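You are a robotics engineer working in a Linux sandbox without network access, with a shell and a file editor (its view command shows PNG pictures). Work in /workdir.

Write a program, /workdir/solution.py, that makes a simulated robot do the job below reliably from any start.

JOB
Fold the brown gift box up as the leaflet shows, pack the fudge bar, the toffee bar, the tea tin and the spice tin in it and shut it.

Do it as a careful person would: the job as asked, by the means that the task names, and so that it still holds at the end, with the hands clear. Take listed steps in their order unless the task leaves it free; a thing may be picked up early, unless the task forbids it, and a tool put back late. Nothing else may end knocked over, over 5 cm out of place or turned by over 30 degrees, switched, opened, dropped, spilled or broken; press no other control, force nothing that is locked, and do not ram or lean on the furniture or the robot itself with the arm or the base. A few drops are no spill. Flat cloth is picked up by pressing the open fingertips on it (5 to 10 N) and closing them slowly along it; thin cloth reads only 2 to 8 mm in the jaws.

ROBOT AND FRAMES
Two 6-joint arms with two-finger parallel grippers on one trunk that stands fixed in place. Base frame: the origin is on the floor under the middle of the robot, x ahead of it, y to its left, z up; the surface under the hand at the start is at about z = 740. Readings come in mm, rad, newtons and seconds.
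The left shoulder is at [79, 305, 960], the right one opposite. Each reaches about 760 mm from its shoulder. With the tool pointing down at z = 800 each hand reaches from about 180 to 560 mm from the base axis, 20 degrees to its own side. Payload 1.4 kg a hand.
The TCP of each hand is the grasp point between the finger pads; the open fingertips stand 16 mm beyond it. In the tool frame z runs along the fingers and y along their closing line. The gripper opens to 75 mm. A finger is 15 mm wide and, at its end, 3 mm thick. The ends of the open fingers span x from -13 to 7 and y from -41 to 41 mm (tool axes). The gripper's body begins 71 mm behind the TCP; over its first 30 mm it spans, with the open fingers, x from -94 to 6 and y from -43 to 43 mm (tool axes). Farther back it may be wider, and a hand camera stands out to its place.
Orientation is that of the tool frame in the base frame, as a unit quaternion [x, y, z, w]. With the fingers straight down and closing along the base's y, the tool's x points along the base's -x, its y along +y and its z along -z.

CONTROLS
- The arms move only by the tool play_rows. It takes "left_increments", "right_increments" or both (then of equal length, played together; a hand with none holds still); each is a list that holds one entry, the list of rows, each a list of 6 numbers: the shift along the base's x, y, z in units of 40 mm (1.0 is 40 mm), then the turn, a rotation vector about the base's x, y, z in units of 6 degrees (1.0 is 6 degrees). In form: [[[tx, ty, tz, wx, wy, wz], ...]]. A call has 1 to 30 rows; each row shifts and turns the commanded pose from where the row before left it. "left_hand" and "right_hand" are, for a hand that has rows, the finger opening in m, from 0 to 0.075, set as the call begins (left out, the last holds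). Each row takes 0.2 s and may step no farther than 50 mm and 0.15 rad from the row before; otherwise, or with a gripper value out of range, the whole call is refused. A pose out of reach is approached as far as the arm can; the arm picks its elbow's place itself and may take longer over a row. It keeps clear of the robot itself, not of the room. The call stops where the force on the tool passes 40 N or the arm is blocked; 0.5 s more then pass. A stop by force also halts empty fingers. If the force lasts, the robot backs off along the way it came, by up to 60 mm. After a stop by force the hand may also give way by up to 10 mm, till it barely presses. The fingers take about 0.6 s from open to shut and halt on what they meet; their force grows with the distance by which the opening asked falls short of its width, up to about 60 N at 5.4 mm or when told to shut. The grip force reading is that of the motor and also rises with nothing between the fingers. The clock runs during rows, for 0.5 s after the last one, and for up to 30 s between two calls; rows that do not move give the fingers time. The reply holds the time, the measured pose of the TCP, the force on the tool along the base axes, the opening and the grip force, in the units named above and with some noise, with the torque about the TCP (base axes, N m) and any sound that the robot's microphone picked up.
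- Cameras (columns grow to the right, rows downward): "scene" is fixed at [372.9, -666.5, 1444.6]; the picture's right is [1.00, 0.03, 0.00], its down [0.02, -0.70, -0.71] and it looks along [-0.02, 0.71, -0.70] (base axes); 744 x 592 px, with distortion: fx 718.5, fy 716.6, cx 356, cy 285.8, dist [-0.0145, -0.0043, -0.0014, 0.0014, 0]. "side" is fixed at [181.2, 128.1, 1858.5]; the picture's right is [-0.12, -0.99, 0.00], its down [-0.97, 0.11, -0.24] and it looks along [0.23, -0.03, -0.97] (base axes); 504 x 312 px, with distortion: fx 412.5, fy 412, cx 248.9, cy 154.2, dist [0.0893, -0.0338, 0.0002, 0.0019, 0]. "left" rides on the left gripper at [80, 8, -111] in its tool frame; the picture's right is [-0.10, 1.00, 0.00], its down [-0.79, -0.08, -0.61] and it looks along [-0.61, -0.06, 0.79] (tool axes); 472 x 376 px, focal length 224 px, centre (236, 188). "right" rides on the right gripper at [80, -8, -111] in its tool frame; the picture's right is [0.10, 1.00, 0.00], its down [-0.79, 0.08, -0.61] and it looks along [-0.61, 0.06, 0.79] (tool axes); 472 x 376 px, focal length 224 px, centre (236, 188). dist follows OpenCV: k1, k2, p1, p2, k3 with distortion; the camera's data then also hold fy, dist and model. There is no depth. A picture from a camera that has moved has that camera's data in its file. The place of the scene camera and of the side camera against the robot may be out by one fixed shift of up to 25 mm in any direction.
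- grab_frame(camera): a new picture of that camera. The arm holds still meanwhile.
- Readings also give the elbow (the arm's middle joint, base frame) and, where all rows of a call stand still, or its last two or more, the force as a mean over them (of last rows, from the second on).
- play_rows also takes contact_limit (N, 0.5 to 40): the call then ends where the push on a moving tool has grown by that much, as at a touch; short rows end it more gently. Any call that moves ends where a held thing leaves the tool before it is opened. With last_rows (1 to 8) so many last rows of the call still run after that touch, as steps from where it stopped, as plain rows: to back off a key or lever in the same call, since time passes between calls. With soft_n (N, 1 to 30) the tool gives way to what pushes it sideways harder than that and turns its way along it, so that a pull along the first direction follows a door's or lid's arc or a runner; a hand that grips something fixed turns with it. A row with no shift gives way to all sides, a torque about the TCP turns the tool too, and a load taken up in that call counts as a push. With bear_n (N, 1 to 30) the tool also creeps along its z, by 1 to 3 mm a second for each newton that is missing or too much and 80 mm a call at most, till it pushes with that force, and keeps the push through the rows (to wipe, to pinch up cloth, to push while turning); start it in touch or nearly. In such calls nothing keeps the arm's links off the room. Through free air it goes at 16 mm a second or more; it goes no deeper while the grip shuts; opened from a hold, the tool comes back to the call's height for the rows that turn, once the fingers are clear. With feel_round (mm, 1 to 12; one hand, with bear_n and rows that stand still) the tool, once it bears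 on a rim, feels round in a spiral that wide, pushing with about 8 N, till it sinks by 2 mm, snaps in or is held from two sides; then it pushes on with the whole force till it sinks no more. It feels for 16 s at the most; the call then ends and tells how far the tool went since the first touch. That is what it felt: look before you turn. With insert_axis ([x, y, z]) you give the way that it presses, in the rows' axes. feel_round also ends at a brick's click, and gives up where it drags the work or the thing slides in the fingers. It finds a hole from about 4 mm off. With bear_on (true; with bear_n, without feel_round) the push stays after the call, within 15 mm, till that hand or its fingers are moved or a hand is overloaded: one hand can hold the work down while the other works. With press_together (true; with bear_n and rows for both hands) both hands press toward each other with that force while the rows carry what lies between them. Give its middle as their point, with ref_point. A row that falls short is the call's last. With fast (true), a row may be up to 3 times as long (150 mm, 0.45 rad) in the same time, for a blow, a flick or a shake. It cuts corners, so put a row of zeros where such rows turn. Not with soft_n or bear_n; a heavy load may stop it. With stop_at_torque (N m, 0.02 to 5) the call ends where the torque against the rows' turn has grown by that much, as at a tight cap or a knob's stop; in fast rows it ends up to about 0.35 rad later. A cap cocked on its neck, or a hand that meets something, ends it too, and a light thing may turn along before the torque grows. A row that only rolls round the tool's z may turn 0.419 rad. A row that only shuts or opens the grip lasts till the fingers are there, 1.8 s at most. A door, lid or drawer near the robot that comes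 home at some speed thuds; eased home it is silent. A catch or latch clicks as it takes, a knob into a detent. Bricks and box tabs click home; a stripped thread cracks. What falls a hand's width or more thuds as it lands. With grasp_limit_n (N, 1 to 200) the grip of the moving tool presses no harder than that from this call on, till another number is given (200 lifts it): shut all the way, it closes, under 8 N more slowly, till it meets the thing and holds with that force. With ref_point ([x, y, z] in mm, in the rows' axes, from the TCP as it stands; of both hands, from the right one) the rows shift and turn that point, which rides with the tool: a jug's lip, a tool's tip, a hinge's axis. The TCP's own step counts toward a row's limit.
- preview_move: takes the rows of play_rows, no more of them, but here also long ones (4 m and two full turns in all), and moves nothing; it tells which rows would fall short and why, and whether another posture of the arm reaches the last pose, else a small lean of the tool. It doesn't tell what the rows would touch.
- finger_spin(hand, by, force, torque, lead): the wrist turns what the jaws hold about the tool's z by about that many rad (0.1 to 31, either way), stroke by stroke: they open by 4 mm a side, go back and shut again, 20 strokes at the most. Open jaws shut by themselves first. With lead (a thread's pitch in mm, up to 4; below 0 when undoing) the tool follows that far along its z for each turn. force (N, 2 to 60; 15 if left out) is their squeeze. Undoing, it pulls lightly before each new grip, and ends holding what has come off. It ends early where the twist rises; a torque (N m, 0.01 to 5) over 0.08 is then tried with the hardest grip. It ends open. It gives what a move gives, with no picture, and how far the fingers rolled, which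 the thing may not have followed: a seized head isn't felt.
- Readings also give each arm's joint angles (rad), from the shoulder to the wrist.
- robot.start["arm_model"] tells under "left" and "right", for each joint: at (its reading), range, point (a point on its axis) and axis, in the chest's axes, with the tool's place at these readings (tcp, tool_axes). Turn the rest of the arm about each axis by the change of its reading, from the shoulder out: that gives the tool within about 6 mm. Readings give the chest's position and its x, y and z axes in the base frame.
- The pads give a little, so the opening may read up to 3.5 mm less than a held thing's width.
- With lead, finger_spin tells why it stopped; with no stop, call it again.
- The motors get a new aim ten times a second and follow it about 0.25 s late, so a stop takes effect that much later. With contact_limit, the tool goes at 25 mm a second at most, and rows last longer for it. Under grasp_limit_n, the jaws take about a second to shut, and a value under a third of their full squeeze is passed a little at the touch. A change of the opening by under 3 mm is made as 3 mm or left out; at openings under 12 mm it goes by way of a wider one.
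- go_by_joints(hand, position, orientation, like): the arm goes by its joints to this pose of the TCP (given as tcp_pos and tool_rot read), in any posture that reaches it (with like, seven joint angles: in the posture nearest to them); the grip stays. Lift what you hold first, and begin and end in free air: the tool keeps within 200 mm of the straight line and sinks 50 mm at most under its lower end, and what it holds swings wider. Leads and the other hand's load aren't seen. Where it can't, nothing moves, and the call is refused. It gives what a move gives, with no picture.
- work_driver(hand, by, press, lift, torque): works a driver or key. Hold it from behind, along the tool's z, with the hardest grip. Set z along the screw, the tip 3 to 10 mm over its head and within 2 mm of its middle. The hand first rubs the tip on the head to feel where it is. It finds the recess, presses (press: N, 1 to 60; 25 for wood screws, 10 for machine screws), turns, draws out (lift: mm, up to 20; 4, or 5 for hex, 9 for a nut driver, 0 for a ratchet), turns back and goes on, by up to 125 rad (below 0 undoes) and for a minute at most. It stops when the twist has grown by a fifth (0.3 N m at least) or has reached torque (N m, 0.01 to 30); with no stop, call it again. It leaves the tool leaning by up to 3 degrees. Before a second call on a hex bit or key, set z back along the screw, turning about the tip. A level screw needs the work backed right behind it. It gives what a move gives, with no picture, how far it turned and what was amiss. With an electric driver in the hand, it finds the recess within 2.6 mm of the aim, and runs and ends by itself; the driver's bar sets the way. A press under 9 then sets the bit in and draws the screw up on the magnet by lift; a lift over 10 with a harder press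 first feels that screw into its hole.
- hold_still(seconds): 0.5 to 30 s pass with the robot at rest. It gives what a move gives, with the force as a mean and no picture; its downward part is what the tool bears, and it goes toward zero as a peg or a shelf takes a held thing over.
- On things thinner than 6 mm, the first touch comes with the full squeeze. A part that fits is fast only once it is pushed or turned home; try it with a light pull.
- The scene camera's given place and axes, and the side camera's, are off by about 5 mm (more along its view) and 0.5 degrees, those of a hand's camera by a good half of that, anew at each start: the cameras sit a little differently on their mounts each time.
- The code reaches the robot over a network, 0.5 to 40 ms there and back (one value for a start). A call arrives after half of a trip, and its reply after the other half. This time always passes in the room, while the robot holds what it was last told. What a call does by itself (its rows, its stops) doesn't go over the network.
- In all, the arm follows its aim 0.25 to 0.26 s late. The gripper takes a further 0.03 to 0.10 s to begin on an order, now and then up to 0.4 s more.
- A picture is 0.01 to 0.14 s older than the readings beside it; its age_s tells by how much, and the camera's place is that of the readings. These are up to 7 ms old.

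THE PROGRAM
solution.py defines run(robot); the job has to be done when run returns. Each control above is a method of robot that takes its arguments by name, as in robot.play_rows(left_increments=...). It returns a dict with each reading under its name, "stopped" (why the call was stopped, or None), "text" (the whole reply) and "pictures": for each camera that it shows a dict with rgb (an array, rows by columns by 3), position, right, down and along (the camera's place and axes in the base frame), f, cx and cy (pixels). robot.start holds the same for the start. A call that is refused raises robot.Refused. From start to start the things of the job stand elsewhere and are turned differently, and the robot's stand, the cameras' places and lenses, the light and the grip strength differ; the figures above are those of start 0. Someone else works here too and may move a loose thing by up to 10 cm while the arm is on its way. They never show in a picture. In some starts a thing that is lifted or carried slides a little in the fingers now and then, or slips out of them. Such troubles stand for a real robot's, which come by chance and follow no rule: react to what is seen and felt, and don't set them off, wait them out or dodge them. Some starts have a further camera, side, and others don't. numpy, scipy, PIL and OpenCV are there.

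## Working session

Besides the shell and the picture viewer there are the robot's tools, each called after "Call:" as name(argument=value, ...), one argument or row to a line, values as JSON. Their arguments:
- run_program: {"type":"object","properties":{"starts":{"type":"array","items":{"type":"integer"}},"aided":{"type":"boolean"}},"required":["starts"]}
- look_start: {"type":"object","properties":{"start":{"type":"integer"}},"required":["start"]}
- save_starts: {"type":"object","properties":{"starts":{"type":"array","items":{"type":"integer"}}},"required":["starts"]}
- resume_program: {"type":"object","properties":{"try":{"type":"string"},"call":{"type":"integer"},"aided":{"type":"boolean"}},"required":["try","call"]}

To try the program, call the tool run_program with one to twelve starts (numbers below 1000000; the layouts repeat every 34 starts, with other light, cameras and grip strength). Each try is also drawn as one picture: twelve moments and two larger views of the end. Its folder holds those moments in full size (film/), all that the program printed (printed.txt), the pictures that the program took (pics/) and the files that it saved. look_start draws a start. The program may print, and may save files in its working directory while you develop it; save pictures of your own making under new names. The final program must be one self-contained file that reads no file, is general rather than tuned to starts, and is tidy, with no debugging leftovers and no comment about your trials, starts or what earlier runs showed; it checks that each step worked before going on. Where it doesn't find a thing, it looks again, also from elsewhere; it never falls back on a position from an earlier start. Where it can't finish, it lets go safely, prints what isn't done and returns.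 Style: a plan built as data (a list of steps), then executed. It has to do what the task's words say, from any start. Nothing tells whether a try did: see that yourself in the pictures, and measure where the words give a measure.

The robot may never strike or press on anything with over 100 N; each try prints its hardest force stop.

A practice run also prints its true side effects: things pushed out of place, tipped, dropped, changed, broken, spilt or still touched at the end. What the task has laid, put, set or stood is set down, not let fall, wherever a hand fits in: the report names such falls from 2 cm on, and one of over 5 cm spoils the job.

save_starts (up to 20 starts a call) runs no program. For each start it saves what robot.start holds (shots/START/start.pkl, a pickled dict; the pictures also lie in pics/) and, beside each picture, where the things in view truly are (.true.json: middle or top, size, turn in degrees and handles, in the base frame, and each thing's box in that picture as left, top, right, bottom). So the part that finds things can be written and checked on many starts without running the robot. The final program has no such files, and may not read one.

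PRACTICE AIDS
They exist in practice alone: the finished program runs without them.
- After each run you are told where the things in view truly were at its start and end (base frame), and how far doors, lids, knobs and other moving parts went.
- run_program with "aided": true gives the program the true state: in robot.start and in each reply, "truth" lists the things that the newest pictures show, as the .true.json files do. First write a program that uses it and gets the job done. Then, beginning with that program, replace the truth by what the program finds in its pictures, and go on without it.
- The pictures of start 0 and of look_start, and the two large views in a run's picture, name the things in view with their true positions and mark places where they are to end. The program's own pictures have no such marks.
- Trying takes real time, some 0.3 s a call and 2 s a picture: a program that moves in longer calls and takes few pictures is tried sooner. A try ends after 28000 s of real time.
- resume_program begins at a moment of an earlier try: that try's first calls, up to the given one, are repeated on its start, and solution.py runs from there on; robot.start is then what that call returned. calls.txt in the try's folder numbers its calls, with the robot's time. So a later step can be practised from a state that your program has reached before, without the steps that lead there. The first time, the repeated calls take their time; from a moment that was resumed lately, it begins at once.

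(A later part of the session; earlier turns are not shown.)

```bash
cd /workdir; cat src/a_base.py
```

```text
"""Folds the gift box, packs the four sweets into it and shuts it. Lengths are in mm, angles in degrees."""
from collections import namedtuple
from itertools import product

import cv2
import numpy as np
from scipy.ndimage import gaussian_filter1d, map_coordinates, maximum_filter1d
from scipy.optimize import least_squares
from scipy.spatial.transform import Rotation

TABLE = 740.0
CARD = 2.7
UP = np.array([0.0, 0.0, 1.0])


class Trouble(Exception):
    """A step did not go as planned."""


# ---------------------------------------------------------------- geometry

def sin(angle):
    return np.sin(np.radians(angle))


def cos(angle):
    return np.cos(np.radians(angle))


def norm(vector):
    return np.linalg.norm(vector, axis=-1)


def unit(vector):
    vector = np.asarray(vector, float)
    return vector / (norm(vector)[..., None] + 1e-12)


def heading(vector):
    return np.degrees(np.arctan2(vector[1], vector[0]))


def turn(axis, angle):
    return Rotation.from_rotvec(unit(axis) * np.radians(angle)).as_matrix()


def frame(rotation=np.eye(3), origin=(0, 0, 0)):
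    matrix = np.eye(4)
    matrix[:3, :3], matrix[:3, 3] = rotation, origin
    return matrix


def on_table(x, y, yaw):
    return frame(turn(UP, yaw), (x, y, TABLE))


def twist(values):
    return frame(Rotation.from_rotvec(np.radians(values[3:])).as_matrix(), values[:3])


def inverse(matrix):
    return frame(matrix[:3, :3].T, -matrix[:3, :3].T @ matrix[:3, 3])


def place(matrix, points):
    return np.asarray(points, float) @ matrix[:3, :3].T + matrix[:3, 3]


def place_each(matrices, points):
    return np.einsum('nij,nj->ni', matrices[:, :3, :3], points) + matrices[:, :3, 3]


def gap(first, second):
    """The shift and the rotation vector (rad) that lead from one pose to another."""
    return second[:3, 3] - first[:3, 3], Rotation.from_matrix(second[:3, :3] @ first[:3, :3].T).as_rotvec()


def between(first, second, share):
    shift, spin = gap(first, second)
    return frame(Rotation.from_rotvec(spin * share).as_matrix() @ first[:3, :3], first[:3, 3] + shift * share)


# ---------------------------------------------------------------- arms

TIP = np.array([-1.0, 0.0, 16.0])
JOINTS = [0, 1, 3, 4, 5, 6]
STIFFNESS = np.array([80.0, 85.0, 85.0, 15.0, 11.0, 11.0]) * 1000      # N mm / rad
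FRICTION_LAG = np.radians([0.25, 0.75, 0.55, 0.5, 0.5, 0.4])
SAG = np.radians([0.06, 0.06, 0.09, 0.6, 0.4, 0.4]) / 1000                  # rad / N mm
LINK_WEIGHTS = 9.81 * np.array([1.2, 1.0, 0.45, 0.4, 0.7])

Way = namedtuple('Way', 'pose wrench', defaults=[np.zeros(6)])


def way(site, point, tilt=0, lean=0, shift=0, force=(0, 0, 0), force_shift=0):
    """A pose of the fingertips, and the force they are to give, in a site's axes.

    The jaws close along the site's x and the camera stands toward its y. A tilt points the fingers toward x,
    a lean brings the wrist toward y. The middle of the jaws lies by shift beside the point, the force by force_shift.
    """
    axes = site[:3, :3]
    z = axes @ (cos(lean) * sin(tilt), -sin(lean), -cos(lean) * cos(tilt))
    x = axes @ (sin(lean) * sin(tilt), cos(lean), -sin(lean) * cos(tilt))
    across = axes @ (cos(tilt), 0, sin(tilt))
    rotation = np.stack([x, np.cross(z, x), z], 1)
    push = axes @ np.asarray(force, float)
    lever = rotation @ TIP + across * (force_shift - shift)
    return Way(frame(rotation, place(site, point) + across * shift - rotation @ TIP), np.r_[push, np.cross(lever, push)])


class Arm:
    """One soft arm: its kinematics, the error of its readings, and the commands that give a pose and a force."""

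    def __init__(self, name, start):
        model, chest = start['arm_model'][name], np.array(start['chest position'])
        self.name, self.side = name, 1 if name == 'left' else -1
        self.zero = np.array(model['at'])[JOINTS]
        self.limits = np.array(model['range'])[JOINTS].T
        self.points = np.array(model['point'])[JOINTS] + chest
        self.axes = unit(np.array(model['axis'])[JOINTS])
        self.tool = frame(Rotation.from_matrix(np.array(model['tool_axes']).T).as_matrix(), model['tcp'] + chest)
        self.base = np.array([*self.points[0, :2], TABLE])
        self.offsets, self.shift, self.bias = np.zeros(6), np.zeros(3), np.zeros(6)
        self.mount, self.sent = np.eye(4), None
        self.take(start)
        self.restart()

    def chain(self, joints):
        matrix, axes, points = np.eye(4), [], []
        turns = Rotation.from_rotvec(self.axes * (joints - self.zero)[:, None]).as_matrix()
        for axis, point, rotation in zip(self.axes, self.points, turns):
            axes.append(matrix[:3, :3] @ axis)
            points.append(place(matrix, point))
            matrix = matrix @ frame(rotation, point - rotation @ point)
        return matrix @ self.tool, np.array(axes), np.array(points)

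    def jacobian(self, joints):
        pose, axes, points = self.chain(joints)
        return pose, np.vstack([np.cross(axes, pose[:3, 3] - points).T, axes.T])

    def solve(self, pose, joints=None):
        """The joint angles that give a pose, or None."""
        if joints is None:
            joints = np.array([-np.radians(heading(pose[:3, 3] - self.base)), 0.6, 1.4, 0.8, 1.57, 0.0])
        weights = np.array([1, 1, 1, 200, 200, 200.0])
        for _ in range(30):
            reached, jacobian = self.jacobian(joints)
            error = np.concatenate(gap(reached, pose)) * weights
            if norm(error) < 0.02:
                break
            jacobian = jacobian * weights[:, None]
            step = np.linalg.solve(jacobian.T @ jacobian + 20 * np.eye(6), jacobian.T @ error)
            joints = np.clip(joints + step * min(1, 0.4 / abs(step).max()), *self.limits)
        return joints if norm(error) < 0.5 else None

    def flex(self, joints):
        """How far the links stand off their motors."""
        pose, axes, points = self.chain(joints)
        centres = np.array([*(points[1:4] + points[2:5]) / 2, points[5], place(pose, (-35, 0, -85))])
        levers = [LINK_WEIGHTS[max(j - 1, 0):] @ (centres[max(j - 1, 0):] - points[j]) for j in range(6)]
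        return self.offsets - SAG * np.cross(axes, levers)[:, 2]

    def true_pose(self, joints, torques=0):
        return frame(origin=self.shift) @ self.chain(joints + self.flex(joints) - SAG * torques)[0]

    def take(self, reply):
        self.read = frame(Rotation.from_quat(reply[self.name + '_tool_rot']).as_matrix(), reply[self.name + '_tcp_pos'])
        joints = np.array(reply[self.name + '_joint angles'])[JOINTS]
        exact = self.solve(self.read, joints)
        self.joints = joints if exact is None else exact
        self.width = reply[self.name + '_width']
        self.torques = np.zeros(6) if self.sent is None else STIFFNESS * (self.sent - self.joints)
        self.pose = self.true_pose(self.joints, self.torques)

    def restart(self):
        """Plans on from where the arm stands."""
        self.pose = self.true_pose(self.joints)
        self.goal, self.command, self.aim, self.sense = Way(self.pose), self.read, self.joints, np.zeros(6)

    def trim(self):
        """In free air: makes up for what the arm falls short of its aim."""
        self.bias = np.clip(self.bias + self.aim - self.joints, -0.05, 0.05)

    def tip(self, site):
        return place(inverse(site) @ self.pose, TIP)

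    def posture(self, goal, near=None):
        """The motor angles at a goal and how far beyond them they have to be sent; None if it is out of reach."""
        links = self.solve(frame(origin=-self.shift) @ goal.pose, near)
        if links is None:
            return None
        torques = self.jacobian(links)[1].T @ goal.wrench
        return links - self.flex(links) + SAG * torques, torques / STIFFNESS

    def room(self, joints):
        """The least margin of a posture: degrees to a joint limit, or half the mm to the robot's chest."""
        body = [(x, y, z) for x in (-94, 6) for y in (-43, 43) for z in (-62, -95)]
        balls = np.array([(*p, 0) for p in body] + [(-44, 0, -130, 32), (-44, 0, -190, 35), (80, 8 * self.side, -111, 25)])
        x, _, z = place(self.chain(joints)[0], balls[:, :3]).T
        chest = np.hypot(np.maximum(x - 150, 0), np.maximum(abs(z - 822) - 30, 0)) - balls[:, 3] - 15
        return min(np.degrees(np.minimum(joints - self.limits[0], self.limits[1] - joints)).min(), chest.min() / 2)

    def margin(self, goals):
        """The least margin along some goals; below zero if one is out of reach."""
        least, near = np.inf, None
        for goal in goals:
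            posture = self.posture(goal, near)
            if posture is None:
                return -100
            near = posture[0]
            least = min(least, self.room(near), self.room(near + posture[1]))
        return least

    def advance(self, goal):
        """The row that takes the arm on to a goal close by."""
        posture = self.posture(goal, self.aim)
        if posture is None:
            raise Trouble(f'the {self.name} hand cannot reach')
        joints, load = posture
        self.sense = np.clip(self.sense + (joints - self.aim) / np.radians(0.15), -1, 1)
        sent = np.clip(joints + load + self.sense * FRICTION_LAG + self.bias, self.limits[0] + 0.02, self.limits[1] - 0.02)
        command = self.chain(sent)[0]
        shift, spin = gap(self.command, command)
        self.goal, self.command, self.aim, self.sent = goal, command, joints, joints + load
        return np.r_[shift / 40, np.degrees(spin) / 6]


class Hands:
    """Plays paths on the robot."""

    def __init__(self, robot):
        self.robot, self.reply = robot, robot.start
        self.arms = [Arm(name, robot.start) for name in ('left', 'right')]

    def take(self, reply):
        self.reply = reply
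        for arm in self.arms:
            arm.take(reply)

    def move(self, arm, goals=(), grip=None, step=20, swing=5, rest=0, **options):
        """Goes through the goals in straight lines, by at most step mm and swing degrees a row."""
        before, rows = (arm.goal, arm.command, arm.aim, arm.sense), []
        try:
            for goal in [goals] if isinstance(goals, Way) else goals:
                last = arm.goal
                shift, spin = gap(last.pose, goal.pose)
                change = goal.wrench - last.wrench
                count = int(np.ceil(max(norm(shift) / step, np.degrees(norm(spin)) / swing, norm(change[:3]) / 9, 0.1) - 0.02))
                for share in np.arange(1, count + 1) / count:
                    row = arm.advance(Way(between(last.pose, goal.pose, share), last.wrench + change * share))
                    parts = int(max(norm(row[:3]) / 1.22, norm(row[3:]) / 1.4)) + 1
                    rows += [(row / parts).tolist()] * parts
        except Trouble:
            arm.goal, arm.command, arm.aim, arm.sense = before
            raise
        rows += [[0.0] * 6] * max(rest, not rows)
        if grip is not None:
            options[arm.name + '_hand'] = grip / 1000
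        for first in range(0, len(rows), 30):
            self.take(self.robot.play_rows(**{arm.name + '_increments': [rows[first:first + 30]]}, **options))
            if self.reply['stopped'] or 'out of reach' in self.reply['text']:
                for each in self.arms:
                    self.recover(each)
                raise Trouble(f'the {arm.name} hand was held up')

    def recover(self, arm):
        """Makes the robot's commanded pose known again after a move that fell short."""
        here = arm.read
        try:
            self.take(self.robot.go_by_joints(hand=arm.name, position=here[:3, 3].tolist(),
                                              orientation=Rotation.from_matrix(here[:3, :3]).as_quat().tolist()))
        except self.robot.Refused:
            pass
        arm.restart()
        arm.command = here

    def travel(self, arm, goal, height=100, grip=None):
        """Rises to a height over the table, swings over by the joints and comes down to a goal in free air."""
        ends = []
        for pose, near in ((arm.goal.pose, arm.aim), (goal.pose, None)):
            rise = max(0, TABLE + height - place(pose, TIP)[2])
            inward = unit((arm.base - pose[:3, 3]) * (1, 1, 0))
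            postures = (arm.posture(Way(frame(origin=UP * rise + inward * back) @ pose), near) for back in range(0, 200, 15))
            ends.append(next((p[0] for p in postures if p and p[0][3] < arm.limits[1, 3] - 0.05), None))
        if any(end is None for end in ends):
            raise Trouble(f'the {arm.name} hand cannot reach')
        count = int(abs(ends[1] - ends[0]).max() / 0.35) + 2
        path = [Way(arm.true_pose(joints)) for joints in np.linspace(*ends, count)]
        if grip is not None and abs(grip - arm.width) > 4 and arm.goal.pose[2, 3] < TABLE + 80:
            self.move(arm, path.pop(0), step=38, swing=7.5)
        self.move(arm, [*path, goal], grip=grip, step=38, swing=7.5)
```

```bash
cd /workdir; cat src/b_see.py; cat src/e_job.py
```

```text
# ---------------------------------------------------------------- the box and the sweets

Panel = namedtuple('Panel', 'parent crease out outline')
Sweet = namedtuple('Sweet', 'size round hues saturation')


def both_ways(*half):
    return [*half, *[(-x, y) for x, y in reversed(half)]]


def cut_blank():
    """The panels of the flat blank. Its axes: x across from the near to the far side, y from the front toward the lid."""
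    panels = {
        'floor': Panel(None, (0, 0), (0, 1), both_ways((84, -79.1), (84, 79.1))),
        'front wall': Panel('floor', (0, -79.1), (0, -1), both_ways((84, -130.1), (84, -79.1))),
        'wall top': Panel('front wall', (0, -130.1), (0, -1), both_ways((81, -136.8), (81, -130.1))),
        'inner wall': Panel('wall top', (0, -136.8), (0, -1),
                            both_ways((28, -185.5), (29.5, -188.3), (61.5, -188.3), (63, -185.5), (79, -185.5), (81, -136.8))),
        'back wall': Panel('floor', (0, 79.1), (0, 1), both_ways((84, 79.1), (84, 130.1))),
        'lid': Panel('back wall', (0, 130.1), (0, 1), both_ways((79.5, 130.1), (79.5, 278.2))),
        'flap': Panel('lid', (0, 278.2), (0, 1), both_ways((74, 278.2), (63, 320))),
    }
    side = [(84, -75.8), (135.4, -75.8), (135.4, 75.8), (84, 75.8)]
    ear = [(86, 75.8), (133, 75.8), (133, 114), (122, 133.5), (86, 133.5)]
    wing = [(79.5, 135), (86, 137), (96, 143), (105, 152), (114, 165), (122, 182), (122, 254), (79.5, 270)]
    for where, x in (('near', -1), ('far', 1)):
        panels[where + ' side'] = Panel('floor', (84 * x, 0), (x, 0), np.multiply(side, (x, 1)))
        panels[where + ' wing'] = Panel('lid', (79.5 * x, 0), (x, 0), np.multiply(wing, (x, 1)))
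        for end, y in (('front', -1), ('back', 1)):
            panels[f'{where} {end} ear'] = Panel(where + ' side', (0, 75.8 * y), (0, y), np.multiply(ear, (x, y)))
    return panels


PANELS = cut_blank()
SWEETS = {
    'fudge bar': Sweet((44, 62, 22), False, (30, 55), 0.62),
    'toffee bar': Sweet((44, 62, 22), False, (-15, 17), 0.5),
    'tea tin': Sweet((51, 51, 23), True, (70, 170), 0.2),
    'spice tin': Sweet((51, 51, 23), True, (200, 245), 0.25),
}


def panel_poses(angles):
    poses = {None: frame(origin=UP * CARD / 2)}
    for name, panel in PANELS.items():
        rotation, pivot = turn((panel.out[1], -panel.out[0], 0), angles[name]), np.array([*panel.crease, 0])
        poses[name] = poses[panel.parent] @ frame(rotation, pivot - rotation @ pivot)
    return np.array([poses[name] for name in PANELS])


def sample_rims():
    """Points along the edges of all panels, the edges' directions there, and the panels' numbers."""
    samples = []
    for number, panel in enumerate(PANELS.values()):
        corners = np.pad(np.array(panel.outline, float), ((0, 0), (0, 1)))
        for first, second in zip(corners, np.roll(corners, 1, 0)):
            count = int(norm(second - first) / 4.5)
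            samples += [(first + (second - first) * (k + 0.5) / count, unit(second - first), number) for k in range(count)]
    return [np.array(column) for column in zip(*samples)]


RIM, RIM_WAY, RIM_PANEL = sample_rims()


# ---------------------------------------------------------------- seeing

Match = namedtuple('Match', 'box angles camera sharpness seen missed')
Sighting = namedtuple('Sighting', 'site size misfit')


class Picture:
    def __init__(self, data):
        self.rgb = data['rgb']
        self.focal, self.middle = np.array([data['f'], data.get('fy', data['f'])]), np.array([data['cx'], data['cy']]) - 0.5
        self.distortion = data.get('dist', np.zeros(5))
        axes = np.stack([data['right'], data['down'], data['along']], 1)
        self.given = self.pose = frame(Rotation.from_matrix(axes).as_matrix(), data['position'])
        red, green, blue = np.log(cv2.GaussianBlur(self.rgb.astype(np.float32), (0, 0), 0.8) + 4).transpose(2, 0, 1)
        self.cardness, self.warmth = 2.6 * green - 1.6 * red - blue, red - blue

    def pixels(self, points):
        """Where points in the camera's axes are shown."""
        x, y = (points[..., k] / np.maximum(points[..., 2], 10) for k in (0, 1))
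        (k1, k2, p1, p2, k3), r = self.distortion, np.minimum(x * x + y * y, 1)
        gain = 1 + r * (k1 + r * (k2 + r * k3)) + 2 * (p1 * y + p2 * x)
        return np.stack([x * gain + p2 * r, y * gain + p1 * r], -1) * self.focal + self.middle

    def project(self, points):
        return self.pixels(place(inverse(self.pose), points))

    def shows(self, pixels, border=4):
        return ((pixels > border) & (pixels < np.array(self.rgb.shape[1::-1]) - 1 - border)).all(-1)

    def cast(self, points, height=0):
        """Where the lines of sight through points meet a level over the table."""
        eye = self.pose[:3, 3]
        return eye + (points - eye) * (eye[2] - TABLE - height) / np.maximum(eye[2] - points[..., 2:], 1)


def read_at(layer, pixels, order=1):
    return map_coordinates(layer, [pixels[..., 1], pixels[..., 0]], order=order, mode='nearest')


def silhouette(shape, poses, to_pixels):
    mask = np.zeros(shape, np.uint8)
    for pose, panel in zip(poses, PANELS.values()):
        for height in (-CARD / 2, 0, CARD / 2):
            corners = to_pixels(place(pose, [(*corner, height) for corner in panel.outline]))
            cv2.fillPoly(mask, [np.round(corners * 8).astype(np.int32)], 1, shift=3)
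    return mask


def search_box(picture, box, angles, turns, radius):
    """The best place for the box within a radius, and its score, by the contrast along its outline."""
    cell, half = 4, 100
    count = half + int(radius / cell)
    grid = np.stack(np.meshgrid(*[np.arange(-count, count + 1) * cell] * 2, [0]), -1)[:, :, 0] + box[:3, 3]
    pixels = picture.project(grid)
    usable = (picture.shows(pixels) & (read_at(picture.warmth, pixels) > 0.2)).astype(np.float32)
    values = read_at(cv2.GaussianBlur(picture.cardness, (0, 0), 1), pixels)
    level = np.median(values[usable > 0]) if usable.any() else 0
    values = np.clip(values - level, -0.12, 0.12) * usable
    values -= cv2.GaussianBlur(values, (0, 0), 5) / (cv2.GaussianBlur(usable, (0, 0), 5) + 1e-3) * usable
    found, poses = [], panel_poses(angles)
    for angle in turns:
        turned = frame(turn(UP, angle) @ box[:3, :3], box[:3, 3])
        mask = silhouette((2 * half + 1,) * 2, turned @ poses, lambda points: (picture.cast(points) - box[:3, 3])[:, :2] / cell + half)
        _, score, _, spot = cv2.minMaxLoc(cv2.matchTemplate(values, mask.astype(np.float32), cv2.TM_CCORR))
        found.append((frame(origin=(*(np.array(spot) + half - count) * cell, 0)) @ turned, score))
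    return max(found, key=lambda entry: entry[1])


def trace_outline(picture, poses, reach):
    """Follows the expected outline and finds the true edge within reach pixels of it.

    Gives the samples' points and panels, the outward normals in the picture, and how far out the edge is (nan if unseen).
    """
    mask = silhouette(picture.cardness.shape, poses, picture.pixels)
    middle, ahead, above = (picture.pixels(place_each(poses[RIM_PANEL], RIM + step)) for step in (0, RIM_WAY, UP))
    along = unit(ahead - middle)
    normal, depth = along[:, ::-1] * (1, -1), norm(above - middle)[:, None] * CARD / 2 + 2
    normal *= np.where(read_at(mask, middle + normal * depth, 0), -1, 1)[:, None]
    points = RIM + np.sign(((above - middle) * normal).sum(1))[:, None] * UP * CARD / 2
    spots = picture.pixels(place_each(poses[RIM_PANEL], points))
    covered = np.array([read_at(mask, spots + normal * k, 0) for k in (-6, -3, 2, 4, 7)]).T
    keep = picture.shows(spots, 6) & (covered == (1, 1, 0, 0, 0)).all(1)
    points, panels, spots, normal, along = (column[keep] for column in (points, RIM_PANEL, spots, normal, along))
    steps = np.arange(-reach - 6, reach + 7)
    strips = spots[:, None, None] + normal[:, None, None] * steps[:, None, None] + along[:, None, None] * np.arange(-2, 3)[:, None]
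    profile, warmth = read_at(picture.cardness, strips).mean(2), read_at(picture.warmth, strips).mean(2)
    usual = np.percentile(warmth, 75) if keep.any() else 0
    foreign = maximum_filter1d((warmth < max(usual - 0.3, 0.15)) | (warmth > usual + 0.45), 7, axis=1)[:, 6:-6]
    blur = 3 if reach > 10 else 1.6
    drop = -gaussian_filter1d(profile, blur, order=1, axis=1)[:, 6:-6] * blur * 2.5
    peaks = (drop[:, 1:-1] >= drop[:, :-2]) & (drop[:, 1:-1] > drop[:, 2:]) & (drop[:, 1:-1] > 0.025) & ~foreign[:, 1:-1]
    best = (peaks * np.minimum(drop[:, 1:-1], 0.09) * (1 - 0.4 * (steps[7:-7] / reach) ** 2)).argmax(1) + 1
    before, top, after = (drop[np.arange(len(best)), best + k] for k in (-1, 0, 1))
    offset = np.where(peaks.any(1), best - reach + 0.5 * (before - after) / np.minimum(before - 2 * top + after, -1e-9), np.nan)
    keep = peaks.any(1) & (abs(offset) < 2) | ~foreign[:, reach] | peaks.any(1) & (reach > 10)
    return points[keep], panels[keep], normal[keep], offset[keep]


def match_box(picture, box, angles, loose=(), box_play=(30, 10), camera_play=(0.6, 0.2), reaches=(20, 14, 9, 6, 4)):
    """Fits the box's place, the camera's pose and the angles of the loose panels to the outline in a picture."""
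    play = np.array([box_play[0], *box_play, *np.repeat(camera_play, 3), *[15] * len(loose)]) + 1e-3
    pivot, values = frame(origin=(0, 0, 180)), np.zeros(len(play))

    def state(values):
        moved = frame(turn(UP, values[2]) @ box[:3, :3], box[:3, 3] + (*values[:2], 0))
        bent = {**angles, **{name: angles[name] + more for name, more in zip(loose, values[9:])}}
        camera = picture.pose @ pivot @ twist(values[3:9]) @ inverse(pivot)
        return moved, bent, camera, inverse(camera) @ moved @ panel_poses(bent)

    for reach in reaches:
        points, panels, normal, offset = trace_outline(picture, state(values)[3], reach)
        shown = [(picture.pixels(place_each(state(values + step)[3][panels], points)) * normal).sum(1)
                 for step in (0, *np.eye(len(play)) / 10)]
        slopes, found, change = (shown[1:] - shown[0]).T * 10, np.isfinite(offset), np.zeros(len(play))
        offset = np.nan_to_num(offset)
        for scale in np.geomspace(reach / 2, max(reach / 8, 0.7), 6):
            weights = found / (1 + ((offset - slopes @ change) / scale) ** 2) / (4 * scale) ** 2
            sharpness = slopes.T @ (slopes * weights[:, None])
            change = np.linalg.solve(sharpness + np.diag(play ** -2), slopes.T @ (weights * offset) - values / play ** 2)
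        values = values + change
    good = found & (abs(offset - slopes @ change) < 1.8)
    seen, missed = (dict(zip(PANELS, np.bincount(panels[which], minlength=len(PANELS)))) for which in (good, ~good))
    return Match(*state(values)[:3], sharpness, seen, missed)


class Job(Folding, Packing):
    def __init__(self, robot):
        self.robot, self.hands = robot, Hands(robot)
        self.angles = {}

    def arm(self, hand):
        return self.hands.arms[(hand == 'lid') != (self.mirror > 0)]
```

```bash
cd /workdir; cat src/d_fold.py
```

```text
# ---------------------------------------------------------------- folding

def ray(angle):
    return np.array([cos(angle), 0, sin(angle)])


def spring_back(angle):
    """The angle that a crease keeps after it has been folded so far."""
    return 0.585 * (angle - 12)


class Folding:
    """The hand work on the card. The work's axes: x away from the robot, y from the front wall toward the lid."""

    def site(self, origin, out, along):
        """Axes on the table at a place of the blank."""
        axes = np.array([[*out, 0], [*along, 0], UP]).T
        return self.box @ np.diag([self.mirror, 1.0, 1, 1]) @ frame(axes, (*origin, 0))

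    def stand(self, x, aside=100):
        """The pose in which the blank lies across in front of the robot, with the middle of its floor at x."""
        return on_table(x, -self.mirror * aside, 90 - 90 * self.mirror)

    def park(self, arm, height=100):
        self.hands.travel(arm, way(on_table(330, arm.side * 320, 90 - 70 * arm.side), (0, 0, 190), lean=20), height, grip=75)

    def pry(self, arm, crease, width, rolls):
        """Raises the edge of a flat panel: one fingertip pins the card, the other bites the edge and rolls up."""
        move, foot = self.hands.move, width - 69

        def stance(roll, opening=75, press=0, brace=0, share=0.0):
            return way(crease, (foot, 0, CARD), roll, 0, opening / 2, (-brace, 0, -press), opening * share)

        move(arm, stance(-2.5), step=6)
        for first, (roll, bite) in zip((-2.5, *[0] * len(rolls)), rolls):
            share = 0.12 if first else 0.02
            move(arm, stance(first, 75, 22, 1, share), grip=75, swing=6)
            move(arm, [stance(first, 75, 22, 2, share), stance(first, 69, 22, bite / 2, share)], grip=0, grasp_limit_n=bite, rest=1)
            for angle in range(8, roll + 1, 8):
                goal = stance(angle, arm.width - 2, 22, bite / 2)
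                if arm.width > width and arm.margin([goal]) > 3:
                    move(arm, goal, swing=2.7)
            move(arm, stance(np.degrees(np.arcsin(crease[:3, 0] @ arm.goal.pose[:3, 2])), 70, 22, 2), grip=70)
        move(arm, stance(0, 75, 0), swing=6, grip=75)

    def pinch(self, arm, crease, width, lean):
        """Shuts the jaws on a raised panel, which stands it up between them; tells how far up they hold it."""
        low = 4 + 7 * sin(lean)
        self.hands.move(arm, [way(crease, (width - 30, 0, 12)), way(crease, (width / 2, 0, low + 5), lean=lean)], swing=6)
        self.hands.move(arm, way(crease, (width / 2, 0, low), lean=lean))
        self.hands.move(arm, [way(crease, (share * width, 0, low), lean=lean) for share in (0.5, 0.5, 0.4, 0.2, 0)],
                        grip=0, grasp_limit_n=200, rest=2)
        self.hands.move(arm, way(crease, (0, 0, arm.tip(crease)[2]), lean=lean, force=(0, 0, -4)))
        if not 1 < arm.width < 5:
            raise Trouble('the panel is not between the fingers')
        return arm.tip(crease)[2]

    def take_panel(self, hand, panel, origin, out, width, lean):
        """Pinches a panel, after prying it up if it lies flat; gives the hand's way for each angle of the fold."""
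        arm, along = self.arm(hand), (0, -1 if hand == 'front' else 1) if out[0] else (-1, 0)
        self.hands.travel(arm, way(self.site(origin, out, along), (width - 32, 0, 60)), height=70, grip=75)
        self.track(arm, panel)
        for attempt in range(3):
            if self.angles[panel] > 15:
                break
            crease = self.site(origin, out, along)
            self.hands.move(arm, way(crease, (width - 32, 0, 15)), step=15)
            self.pry(arm, crease, width, [(16, 12), (32, 10)][attempt > 0:])
            self.track(arm, panel)
        reach = self.pinch(arm, self.site(origin, out, along), width, lean)
        return lambda by, press=4: way(self.site(origin, out, along), (reach * cos(by), 0, reach * sin(by) + (press == 0) * 2),
                                       by - 90, lean, force=(0, 0, -press))

    def bring_blank(self, x):
        arm, bent = self.arm('lid'), self.take_panel('lid', 'near side', (-84, 35), (-1, 0), 51.4, 0)
        self.box = self.stand(x)
        self.hands.move(arm, bent(90, 0), step=15, swing=4)
        self.hands.move(arm, grip=75, rest=2)

    def fold_panel(self, hand, panel, origin, out, width, angle, lean, folded_at, left_at):
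        """Folds a panel so far over that it stays about upright, and slides the blank to where it is needed next."""
        arm, bent = self.arm(hand), self.take_panel(hand, panel, origin, out, width, lean)
        self.box = self.stand(folded_at)
        self.hands.move(arm, bent(90, 0), step=15, swing=4)
        self.hands.move(arm, [bent(by) for by in np.linspace(90, angle, 6)], swing=6, rest=1)
        path = [bent(by) for by in np.linspace(angle, 90, 4)]
        self.box = self.stand(left_at)
        self.hands.move(arm, [*path, bent(90, 0)], swing=7, step=15)
        self.hands.move(arm, grip=40, rest=2)
        self.angles[panel] = spring_back(angle)

    def hold_down(self, hand, y, tilt=30, lean=15):
        """Pins the card to the table with shut fingers that lean away from the other hand."""
        arm = self.arm(hand)
        site = self.site((0, y), (0, 1 if hand == 'front' else -1), (-1, 0))
        self.hands.travel(arm, way(site, (0, 0, 25), tilt, lean), height=80, grip=0)
        self.hands.move(arm, [way(site, (0, 0, 5), tilt, lean, force=(0, 0, -press)) for press in (0, 16)], step=8)

    def crease_over(self, hand, panel, origin, out, width, angle, push, lean):
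        """Presses a raised panel over with the fingertips, harder and harder, until it has reached an angle."""
        arm, radius = self.arm(hand), width - 12
        crease = self.site(origin, out, (0, -1 if hand == 'front' else 1))
        corner = np.array([3, 0, CARD / 2 + 7 * sin(lean)])

        def against(by, force=0.0):
            return way(crease, radius * ray(by) + CARD / 2 * ray(by - 90) + corner, lean=lean, force=ray(by + 88) * force)

        def reached():
            return heading((arm.tip(crease) - corner)[::2]) % 360 + 2

        rest = self.angles[panel]
        self.hands.travel(arm, way(crease, (width * cos(rest) + 18, 0, radius * sin(rest)), lean=lean), height=70, grip=0)
        self.hands.move(arm, [against(by, np.clip((by - rest) / 90, 0, 0.55) * push) for by in (85, 100, 115, 130)]
                        + [against(138, push)], step=10)
        for force in push * np.arange(4, 9) / 3:
            if reached() < angle - 3:
                self.hands.move(arm, against(min(angle, reached() + 6), force), rest=1)
        self.hands.move(arm, [against(by) for by in (135, 110, 80)], step=15)
        self.angles[panel] = spring_back(angle)

    def let_up(self, hand):
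        arm = self.arm(hand)
        self.hands.move(arm, [Way(arm.goal.pose), Way(frame(origin=UP * 20) @ arm.goal.pose)])

    def fold_ear(self, hand, side, end):
        """Sweeps an ear round its crease, well past square. It is pushed low and far out, so that the side stays put."""
        arm, where = self.arm(hand), ('near', 'far')[side > 0]
        hinge = self.site((side * 85, end * 75.8), (-side, 0), (0, end))
        ear, wall = min(0, self.angles[f"{where} {('front', 'back')[end > 0]} ear"]), self.angles[where + ' side']

        def sweep(angle, tilt, push=0.0):
            radius, inward, height = (np.interp(angle, (0, 40, 90, 140), v) for v in ((45, 46, 43, 40), (0, 2, 0, -3), (18, 20, 23, 23)))
            normal = np.array([cos(angle), -sin(angle), 0])
            point = (radius * sin(angle) + inward - 5 * cos(angle), radius * cos(angle) + np.interp(angle, (0, 30), (3, 7)), height)
            return way(hinge, point, np.interp(angle, (50, 130), (tilt, 0)), 36, force=normal * push)

        def outside(tilt):
            return way(hinge, (58 * sin(ear) - 40 * cos(wall) - 18, 58 * cos(ear) - 9, 18), tilt, 36)

        tilt = next((t for t in range(20, 0, -4) if arm.margin([outside(t)]) > 4), 0)
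        self.hands.travel(arm, outside(tilt), height=70, grip=0)
        self.hands.move(arm, [sweep(angle, tilt, 0.5 + angle / 120) for angle in np.linspace(0, 166, 8)], step=18, rest=1)
        self.hands.move(arm, [sweep(angle, 0) for angle in range(135, 59, -25)], step=20)

    def lift_front(self):
        """Tips the blank onto its front wall, which the table then bends up far enough for a finger to get under it."""
        arm, bent = self.arm('front'), self.take_panel('front', 'near side', (-84, -25), (-1, 0), 51.4, -5)
        crease, held = self.site((0, -79.1), (0, -1), (-1, 0)), bent(88, 3)
        path = [Way(crease @ frame(turn((0, 1, 0), angle)) @ inverse(crease) @ held.pose, held.wrench) for angle in range(0, 61, 15)]
        self.hands.move(arm, path, swing=7.5, rest=1)
        self.track(arm)
        self.hands.move(arm, path[-2::-1], swing=7.5)
        self.hands.move(arm, grip=40, rest=2)

    def roll_front(self):
        arm, where = self.arm('front'), ((0, -79.1), (0, -1), (-1, 0))
        self.hands.travel(arm, way(self.site(*where), (120, 0, 60), -45), height=80, grip=0)
        self.track(arm, 'front wall')
        self.hold_down('lid', 5)
        crease = self.site(*where)

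        def fork(point, tilt, force=(0, 0, 0), opening=0):
            return way(crease, point, tilt, shift=opening / 2, force=force)

        def scoop(angle):
            return fork(88 * ray(angle), np.interp(angle, (40, 80), (-45, -30)), ray(angle + 90) * min(2, angle / 25))

        def over(bend, push):
            point = UP * 52.4 + 6.7 * ray(90 + min(bend, 100)) + 35 * ray(90 + bend) + CARD / 2 * ray(bend)
            return fork(point, np.interp(bend, (100, 150), (-30, 0)), ray(180 + bend) * push, 50)

        self.hands.move(arm, way(crease, (112, 0, 14), -45))
        self.hands.move(arm, [scoop(angle) for angle in range(10, 71, 20)] + [fork((28, 0, 68), -30)], step=14)
        self.hands.move(arm, grip=50, rest=1)
        self.hands.move(arm, over(0, 2.5))
        self.hands.move(arm, [over(bend, 4.5 + bend / 100) for bend in range(25, 151, 25)], step=6, swing=4)

    def lock_front(self):
        """Squeezes the inner wall against the front wall and presses its tabs down into their slots."""
        arm, crease, move = self.arm('front'), self.site((0, -79.1), (0, -1), (-1, 0)), self.hands.move
        move(arm, way(crease, (-12, 0, 14)), step=6)
        move(arm, way(crease, (-5, 0, 22)), grip=0, grasp_limit_n=200, step=2, rest=2)
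        move(arm, way(crease, (-4, 0, 18), 4, force=(6, 0, 0)), grip=0, grasp_limit_n=11, rest=2)
        move(arm, way(crease, (-4, 0, 15), 4, force=(6, 0, -22)), step=1, rest=2)
        move(arm, way(crease, (-4, 0, 8)), grip=24)
        move(arm, way(crease, (-4, 0, 66)), step=15)
        move(arm, grip=3)
        move(arm, [way(crease, (-4, 0, 54), force=(0, 0, -press)) for press in (0, 23)], step=5, rest=2)
        move(arm, [way(crease, (-4, 0, height)) for height in (54, 80)])

    def raise_back(self):
        """Tips the tray onto its back wall, which the table thus folds up, and sets it down where both hands reach it."""
        arm, move = self.arm('front'), self.hands.move

        def held(angle, height=34, press=3):
            crease = self.site((0, 79.1), (0, 1), (-1, 0))
            grip = way(self.site((-84, 20), (-1, 0), (0, -1)), (0, 0, height), lean=50, force=(0, 0, -press))
            return Way(crease @ frame(turn((0, 1, 0), angle)) @ inverse(crease) @ grip.pose, grip.wrench)

        self.hands.travel(arm, held(0, 70, 0), height=80, grip=40)
        move(arm, held(0, press=0))
        move(arm, grip=0, grasp_limit_n=200, rest=3)
        self.box = self.stand(385, 190)
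        move(arm, [held(0, press=0), *[held(angle) for angle in range(0, 89, 11)]], swing=7, rest=4)
        self.track(arm)
        move(arm, [held(angle, press=1) for angle in range(77, -1, -11)], swing=7)
        self.box = self.stand(385, 30)
        move(arm, held(0, press=0))
        move(arm, grip=40, rest=2)

    def on_lid(self, back, lid, along, flap=0, down=0):
        """A point on the outside of the lid or its flap, in the axes of the back crease."""
        outside = ray(back + lid + flap - 90)
        return UP * CARD / 2 + 51 * ray(back) + along * ray(back + lid) + down * ray(back + lid + flap) + outside * 4

    def swing_lid(self):
        """Pushes the lid up and over with one finger; the other one ends behind the back wall, as a brace."""
        arm, holder, move = self.arm('lid'), self.arm('front'), self.hands.move
        crease, rest = self.site((0, 79.1), (0, 1), (-1, 0)), self.angles['back wall']

        def behind(back, lid, along, tilt, torque=170):
            return way(crease, self.on_lid(back, lid, along), tilt, shift=35, force=ray(back + lid + 100) * torque / along)

        corner = self.on_lid(rest, self.angles['lid'], 148)
        self.hands.travel(holder, way(crease, (-150, 0, 70), 55), height=90, grip=0)
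        move(holder, [way(crease, (-150, 0, 52), 55, force=(0, 0, -press)) for press in (0, 12)], step=8)
        self.hands.travel(arm, way(crease, corner + (35, 0, -22), -20, shift=35), height=corner[2] + 75, grip=70)
        path = [behind(back, 0, 126, np.interp(back, (50, 90), (-30, -45)), 130) for back in range(90, int(rest) + 15, -15)]
        path += [way(crease, corner + (-8, 0, -22), -20, shift=35)]
        move(arm, path[::-1] + [behind(90, lid, along, -45) for lid, along in ((10, 80), (22, 52), (36, 50), (50, 50))], step=18)
        self.track(holder)
        move(holder, [Way(holder.goal.pose), way(crease, (-175, 0, 70), 55), way(crease, (-195, 0, 110), 45)])
        move(arm, behind(90, 65, 50, -45), step=5, rest=1)

    def tuck_flap(self):
        arm, move, crease = self.arm('front'), self.hands.move, self.site((0, 79.1), (0, 1), (-1, 0))
        self.track(arm)
        lid = self.angles['lid'] + self.angles['back wall'] - 90

        def fork(lid, inward, push=0, press=0, rise=0, tilt=22, opening=37):
            return way(crease, self.on_lid(90, lid, 148 - inward) + UP * (rise - 3), tilt, shift=-opening / 2, force=(push, 0, -press))

        move(arm, [fork(lid, -35, rise=35), fork(lid, 15, rise=35)], grip=37)
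        move(arm, [fork(lid, 15), fork(65, 15, 0, 1), fork(66, 32, 5, 1.5)], step=6, rest=1)
        move(arm, fork(79, 30, 4, 3), step=6, rest=1)
        brace = self.arm('lid')

        def behind(lid, press):
            return way(crease, self.on_lid(90, lid, 52), -36, shift=35, force=(0, 0, -press))

        move(brace, behind(82, 6))
        move(arm, [fork(79, 22), fork(79, 5, rise=35)], step=10)
        move(brace, behind(90, 14), rest=1)
        move(arm, way(crease, (-135, 0, 85), 30), grip=0)
        move(arm, [way(crease, (-132, 0, 56), 30, force=(0, 0, -press)) for press in (2, 18)], step=8, rest=2)
        move(arm, [way(crease, (-132, 0, height), 30) for height in (56, 120)])
        move(brace, [behind(90, 0), Way(frame(origin=UP * 70) @ behind(90, 0).pose)])


class Packing:
    def carry(self, arm, source, target, spins, height):
        def path(site, lean):
            return [way(site, (0, 0, z), lean=lean) for z in (45, 10)]

        options = [(source @ frame(turn(UP, spin)), lean) for spin in spins for lean in (10, 20, 0, -10, 30, 40)]
        source, lean = max(options, key=lambda o: min(arm.margin(path(*o)), 15) - abs(o[1] - 10) / 10)
        self.hands.travel(arm, path(source, lean)[0], height, grip=75)
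        self.hands.move(arm, path(source, lean)[1], step=12)
        self.hands.move(arm, grip=0, grasp_limit_n=15, rest=5)
        self.hands.travel(arm, way(target, (0, 0, 75), lean=lean), height)
        self.hands.move(arm, way(target, (0, 0, 12), lean=lean), step=12)
        self.hands.move(arm, grip=arm.width + 9, rest=1)
        self.hands.move(arm, way(target, (0, 0, 70), lean=lean))
```

```bash
cd /workdir; cat tools/dev.py; cat tools/dry.py; cat tools/t.sh tools/build.sh; cat tmp/sol044.py
```

```text
"""development harness round core.py"""
import sys,os,pickle;sys.path[:0]=['/workdir/tools','/workdir']
import numpy as np,core,lib1
from core import *
from common import PIV
DRY=sys.argv[0].endswith('dry.py')
def caller():
    f=sys._getframe();o=[]
    while f:
        if f.f_code.co_filename.endswith(('core.py','solution.py')) and f.f_code.co_name not in('move','run','execute'):o.append(f.f_code.co_name[:9]+(':%d'%f.f_lineno if not o else ''))
        f=f.f_back
    return '<'.join(o[:2])
class Spy:
    def __init__(s,robot):
        s.r=robot;s.start=dict(robot.start);s.Refused=robot.Refused;s.truth={};s.log=[];s.errs=[];s.n=0;s.note(robot.start);s.last=robot.start;s.job=None;s.prev={};s.tr=open('trace.txt','w',buffering=1)
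        s.start.setdefault('arm_model',pickle.load(open('/workdir/shots/0/start.pkl','rb'))['arm_model'])
    def note(s,r):
        for t in r.get('truth',[]): s.truth[t['name'].replace('brown gift box ','')]=t
    def state(s):
        if 'brown gift box' not in s.truth:return ''
        b=s.truth['brown gift box'];D={'B':(*map(int,b['centre']),int(b['yaw']),b['tilt'])}
        D.update({''.join(w[0] for w in n.split()):round(t['now']) for n,t in sorted(s.truth.items()) if 'now' in t})
        ch={k:v for k,v in D.items() if np.abs(np.subtract(v,s.prev.get(k,0))).max()>1.5};s.prev.update(ch)
        return ' '.join(f'{k}:{v}'.replace(' ','') for k,v in ch.items())
    def play_rows(s,**k):
        r=s.r.play_rows(**k);s.n+=1;s.note(r);s.last=r;h='left' if 'left_increments' in k else 'right'
        a=[x for x in s.job.hands.arms if x.name==h][0];a.take(r);e=place(a.pose,TIP)-place(a.goal.pose,TIP)
        s.errs.append((h,a.aim,a.joints,a.sense,a.bias,a.goal.wrench,caller()))
        extra=[l[:150] for l in r['text'].split('\n') if not l.startswith(('left_','right_','chest','time_s','stops so')) and 'joints allow' not in l]
        f=lambda v:','.join('%d'%round(x) for x in v)
        print(f"{s.n} t{r['time_s']:.0f} {caller()} {h[0]} e{f(e)} F{f(r[h+'_contact_force'])} w{r[h+'_width']:.0f}",s.state(),*extra,file=s.tr)
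        return r
    def grab_frame(s,camera):
        r=s.r.grab_frame(camera=camera);s.n+=1;s.note(r)
        s.log.append(dict(tag='%d'%s.n,cam=camera,pic=r['pictures'][camera],last={k:v for k,v in s.last.items() if k not in('pictures','truth')},truth=dict(s.truth)));s.seen=r.get('truth',[]);return r
    def go_by_joints(s,**k):s.n+=1;s.last=s.r.go_by_joints(**k);return s.last
    def hold_still(s,**k):s.n+=1;s.last=s.r.hold_still(**k);s.note(s.last);return s.last
    def save(s):pickle.dump(dict(log=s.log,errs=s.errs),open('log.pkl','wb'))
    def box(s):
        class B:last=dict(truth=s.seen);truth=s.truth
        return lib1.tbox(B,740)
def checkpoint(job,tag):
    spy=job.robot;d={k:v for k,v in job.__dict__.items() if k not in('robot','hands')}
    pickle.dump((d,job.hands.arms,spy.n,spy.truth),open(f'ck_{tag}.pkl','wb'));print('== checkpoint',tag,'call',spy.n,file=spy.tr)
def restore(job,path):
    d,job.hands.arms,job.robot.n,job.robot.truth=pickle.load(open(path,'rb'));job.__dict__.update(d)
    for a in job.hands.arms:a.bias=np.zeros(6);a.sent=getattr(a,'sent',None)
    if DRY:
        for a in job.hands.arms:job.robot.r.set(a.name,a.command,a.aim)
class Aided(Job):
    def __init__(s,robot):
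        spy=Spy(robot);super().__init__(spy);spy.job=s
    def cal(s):
        key='/workdir/tmp/cal_%d_%d.pkl'%tuple(np.round(np.array(s.robot.start['left_tcp_pos'][:2])*10))
        if os.path.exists(key):
          D=pickle.load(open(key,'rb'))
          for a in s.hands.arms:
            x=lib1.calib(lib1.Kin(s.robot.start['arm_model'][a.name],np.array(s.robot.start['chest position'])),a.name,[o for o in D if o[0]==a.name])
            a.offsets=np.radians(x[:6]);a.shift=x[12:15];a.restart()
        else: assert DRY
        s.robot.grab_frame('side');s.box=s.robot.box();s.mirror=1 if s.box[1,1]>0 else -1
    def track(s,arm,*panels):
        if DRY:
            for e in product(('near','far'),('front','back')):s.angles.setdefault('%s %s ear'%e,-40)
            for p in panels:s.angles[p]=s.angles.get(p,-16)+16
            return
        for c in(arm.name,'side','scene'):s.robot.grab_frame(c)
        s.box=s.robot.box()
        for n,t in s.robot.truth.items():
            if 'now' in t:s.angles[n.replace('lid ','').replace('right','far' if s.mirror>0 else 'near').replace('left','near' if s.mirror>0 else 'far')]=t['now']
        print('   look',s.robot.state(),file=s.robot.tr)
def resync(job,path,n):
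    """restore a checkpoint but go on from any later call n"""
    restore(job,path);job.robot.n=n
    if DRY:return
    job.hands.take(job.robot.start);job.robot.note(job.robot.start)
    for a in job.hands.arms:job.hands.recover(a)
"""dry run of solution.py with a kinematic fake robot: python dry.py start ; prints margins under thresholds"""
import sys,os;sys.path[:0]=['/workdir/tools','/workdir']
from lib1 import *
from common import load
import dev
class Fake:
    class Refused(Exception):pass
    def __init__(s,n):
        s.start,Tr=load(n);s.start['truth']=list(Tr.values());s.st={k:v for k,v in s.start.items() if k!='pictures'};s.st['text']='time_s';s.st['stopped']=None
        s.k={h:Kin(s.start['arm_model'][h],np.array(s.start['chest position'])) for h in H};s.W={}
        s.c={h:T(Ro.from_quat(s.st[h+'_tool_rot']).as_matrix(),s.st[h+'_tcp_pos']) for h in H}
    def q(s,h):return np.array(s.st[h+'_joint angles'])[Kin.IDX]
    def set(s,h,c,q):
        s.c[h]=c;s.st[h+'_joint angles']=list(np.insert(q,2,0));s.st[h+'_tcp_pos']=list(c[:3,3]);s.st[h+'_tool_rot']=list(Ro.from_matrix(c[:3,:3]).as_quat())
    def warn(s,kind,v,lim,*a):
        k=(dev.caller(),kind)
        if v<lim and v<s.W.get(k,(1e9,))[0]:s.W[k]=(round(float(v)),*a)
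    def play_rows(s,**kw):
        s.st=dict(s.st);h,o=H if 'left_increments' in kw else H[::-1];q=s.q(h);rows=kw[h+'_increments'][0]
        if h+'_hand' in kw:
            g=kw.get('grasp_limit_n');s.st[h+'_width']=kw[h+'_hand']*1000 or (0 if g is None else 66 if g<13 else 2.2 if g==200 else 9 if g>=30 else 46)
        tr={n:cKDTree(v) for n,v in parts(s.k[o],s.q(o),o,s.st[o+'_width']).items()}
        for i,r in enumerate(rows):
            assert np.linalg.norm(r[:3])<1.25 and np.linalg.norm(r[3:])<1.43
            s.c[h]=T(Ro.from_rotvec(np.radians(r[3:])*6).as_matrix()@s.c[h][:3,:3],s.c[h][:3,3]+np.array(r[:3])*40);q,e=s.k[h].ik(s.c[h],q)
            m=np.degrees(np.minimum(q-s.k[h].rng[:,0],s.k[h].rng[:,1]-q));s.warn('joint',m.min()-e,4,h,'J%d'%(m.argmin()+1))
            if i%2 and i<len(rows)-1:continue
            pp=parts(s.k[h],q,h,s.st[h+'_width'])
            d=min((tr[n].query(v,distance_upper_bound=80)[0].min()-22*((m=='cam')+(n=='cam')),m,n) for m,v in pp.items() for n in tr);s.warn('arms',d[0],35,h,*d[1:])
            for n,v in pp.items():s.warn('chest',np.hypot(np.maximum(v[:,0]-150,0),np.maximum(abs(v[:,2]-822)-30,0)).min()-25*(n=='cam'),28,h,n)
        s.set(h,s.c[h],q);s.st['time_s']+=.2*len(rows)+.5
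        return s.st
    def hold_still(s,seconds):return s.st
    def grab_frame(s,camera):return dict(pictures=s.start['pictures'],truth=s.start['truth'])
if __name__=='__main__':
    os.chdir('/workdir/tmp');import solution;F=Fake(int(sys.argv[1]))
    try:solution.run(F)
    finally:
        for k,v in F.W.items():print('WARN',*k,*v)
        print('time',round(F.st['time_s']))
#!/bin/sh
# trace of the last run: t.sh from to
d=$(ls -d /workdir/runs/* | tail -1); sed -n "${1:-1},${2:-999}p" $d/trace.txt | sed -e 's/<take_pane//; s/<fold_pane//'
cat /workdir/src/*.py > /workdir/core.py
import sys; sys.path.insert(0,'/workdir/tools')
from dev import *
def run(robot):
    j=Aided(robot)
    try:
        restore(j,'/workdir/runs/037_start13/ck_sq.pkl')
        j.lock_front();j.let_up('lid');j.park(j.arm('front'));checkpoint(j,'e')
        for n,s in(('near wing',-1),('far wing',1)):
            j.fold_panel('lid',n,(s*79.5,218),(s,0),42.5,120,0,385,385)
        checkpoint(j,'f')
        j.hands.travel(j.arm('lid'),way(j.site((60,260),(1,0),(0,1)),(0,0,80),lean=20))
        j.track(j.arm('lid'))
        j.hold_down('front',145,30,0)
        for n,s in(('far wing',1),('near wing',-1)):
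            j.crease_over('lid',n,(s*79.5,222),(s,0),42.5,172,6,20)
        j.let_up('front');j.park(j.arm('front'));j.track(j.arm('lid'));checkpoint(j,'g')
        j.fold_panel('lid','flap',(0,278.2),(0,1),41.8,135,0,385,385);j.park(j.arm('lid'))
        j.raise_back();j.park(j.arm('front'));j.track(j.arm('lid'));checkpoint(j,'h')
        for n,h,p in(('toffee bar','front',(-36,-28)),('spice tin','front',(36,-34)),('fudge bar','lid',(36,32)),('tea tin','lid',(-36,38))):
            t=j.robot.truth[n];a=j.arm(h)
            if n=='fudge bar':
                j.carry(a,on_table(*t['centre'][:2],t['yaw']+90),on_table(450,420,90),(0,180),45);t=dict(centre=(450,420),yaw=0)
            j.carry(a,on_table(*t['centre'][:2],t['yaw']+90),j.site(p,(1,0),(0,1 if h=='lid' else -1)),range(0,360,180 if 'bar' in n else 20),175 if h=='lid' else 80)
            if 'tin' in n:j.park(a,175)
        j.track(a);checkpoint(j,'i')
        if DRY:j.angles.update({'back wall':31,'lid':0})
        j.swing_lid();checkpoint(j,'j')
        if DRY:j.angles.update({'back wall':90,'lid':65})
        j.tuck_flap()
        for a in j.hands.arms:j.park(a)
        j.robot.hold_still(seconds=10);j.track(a)
    except Trouble as e:
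        print(e,file=j.robot.tr)
        if DRY:raise
    finally:j.robot.save()
```

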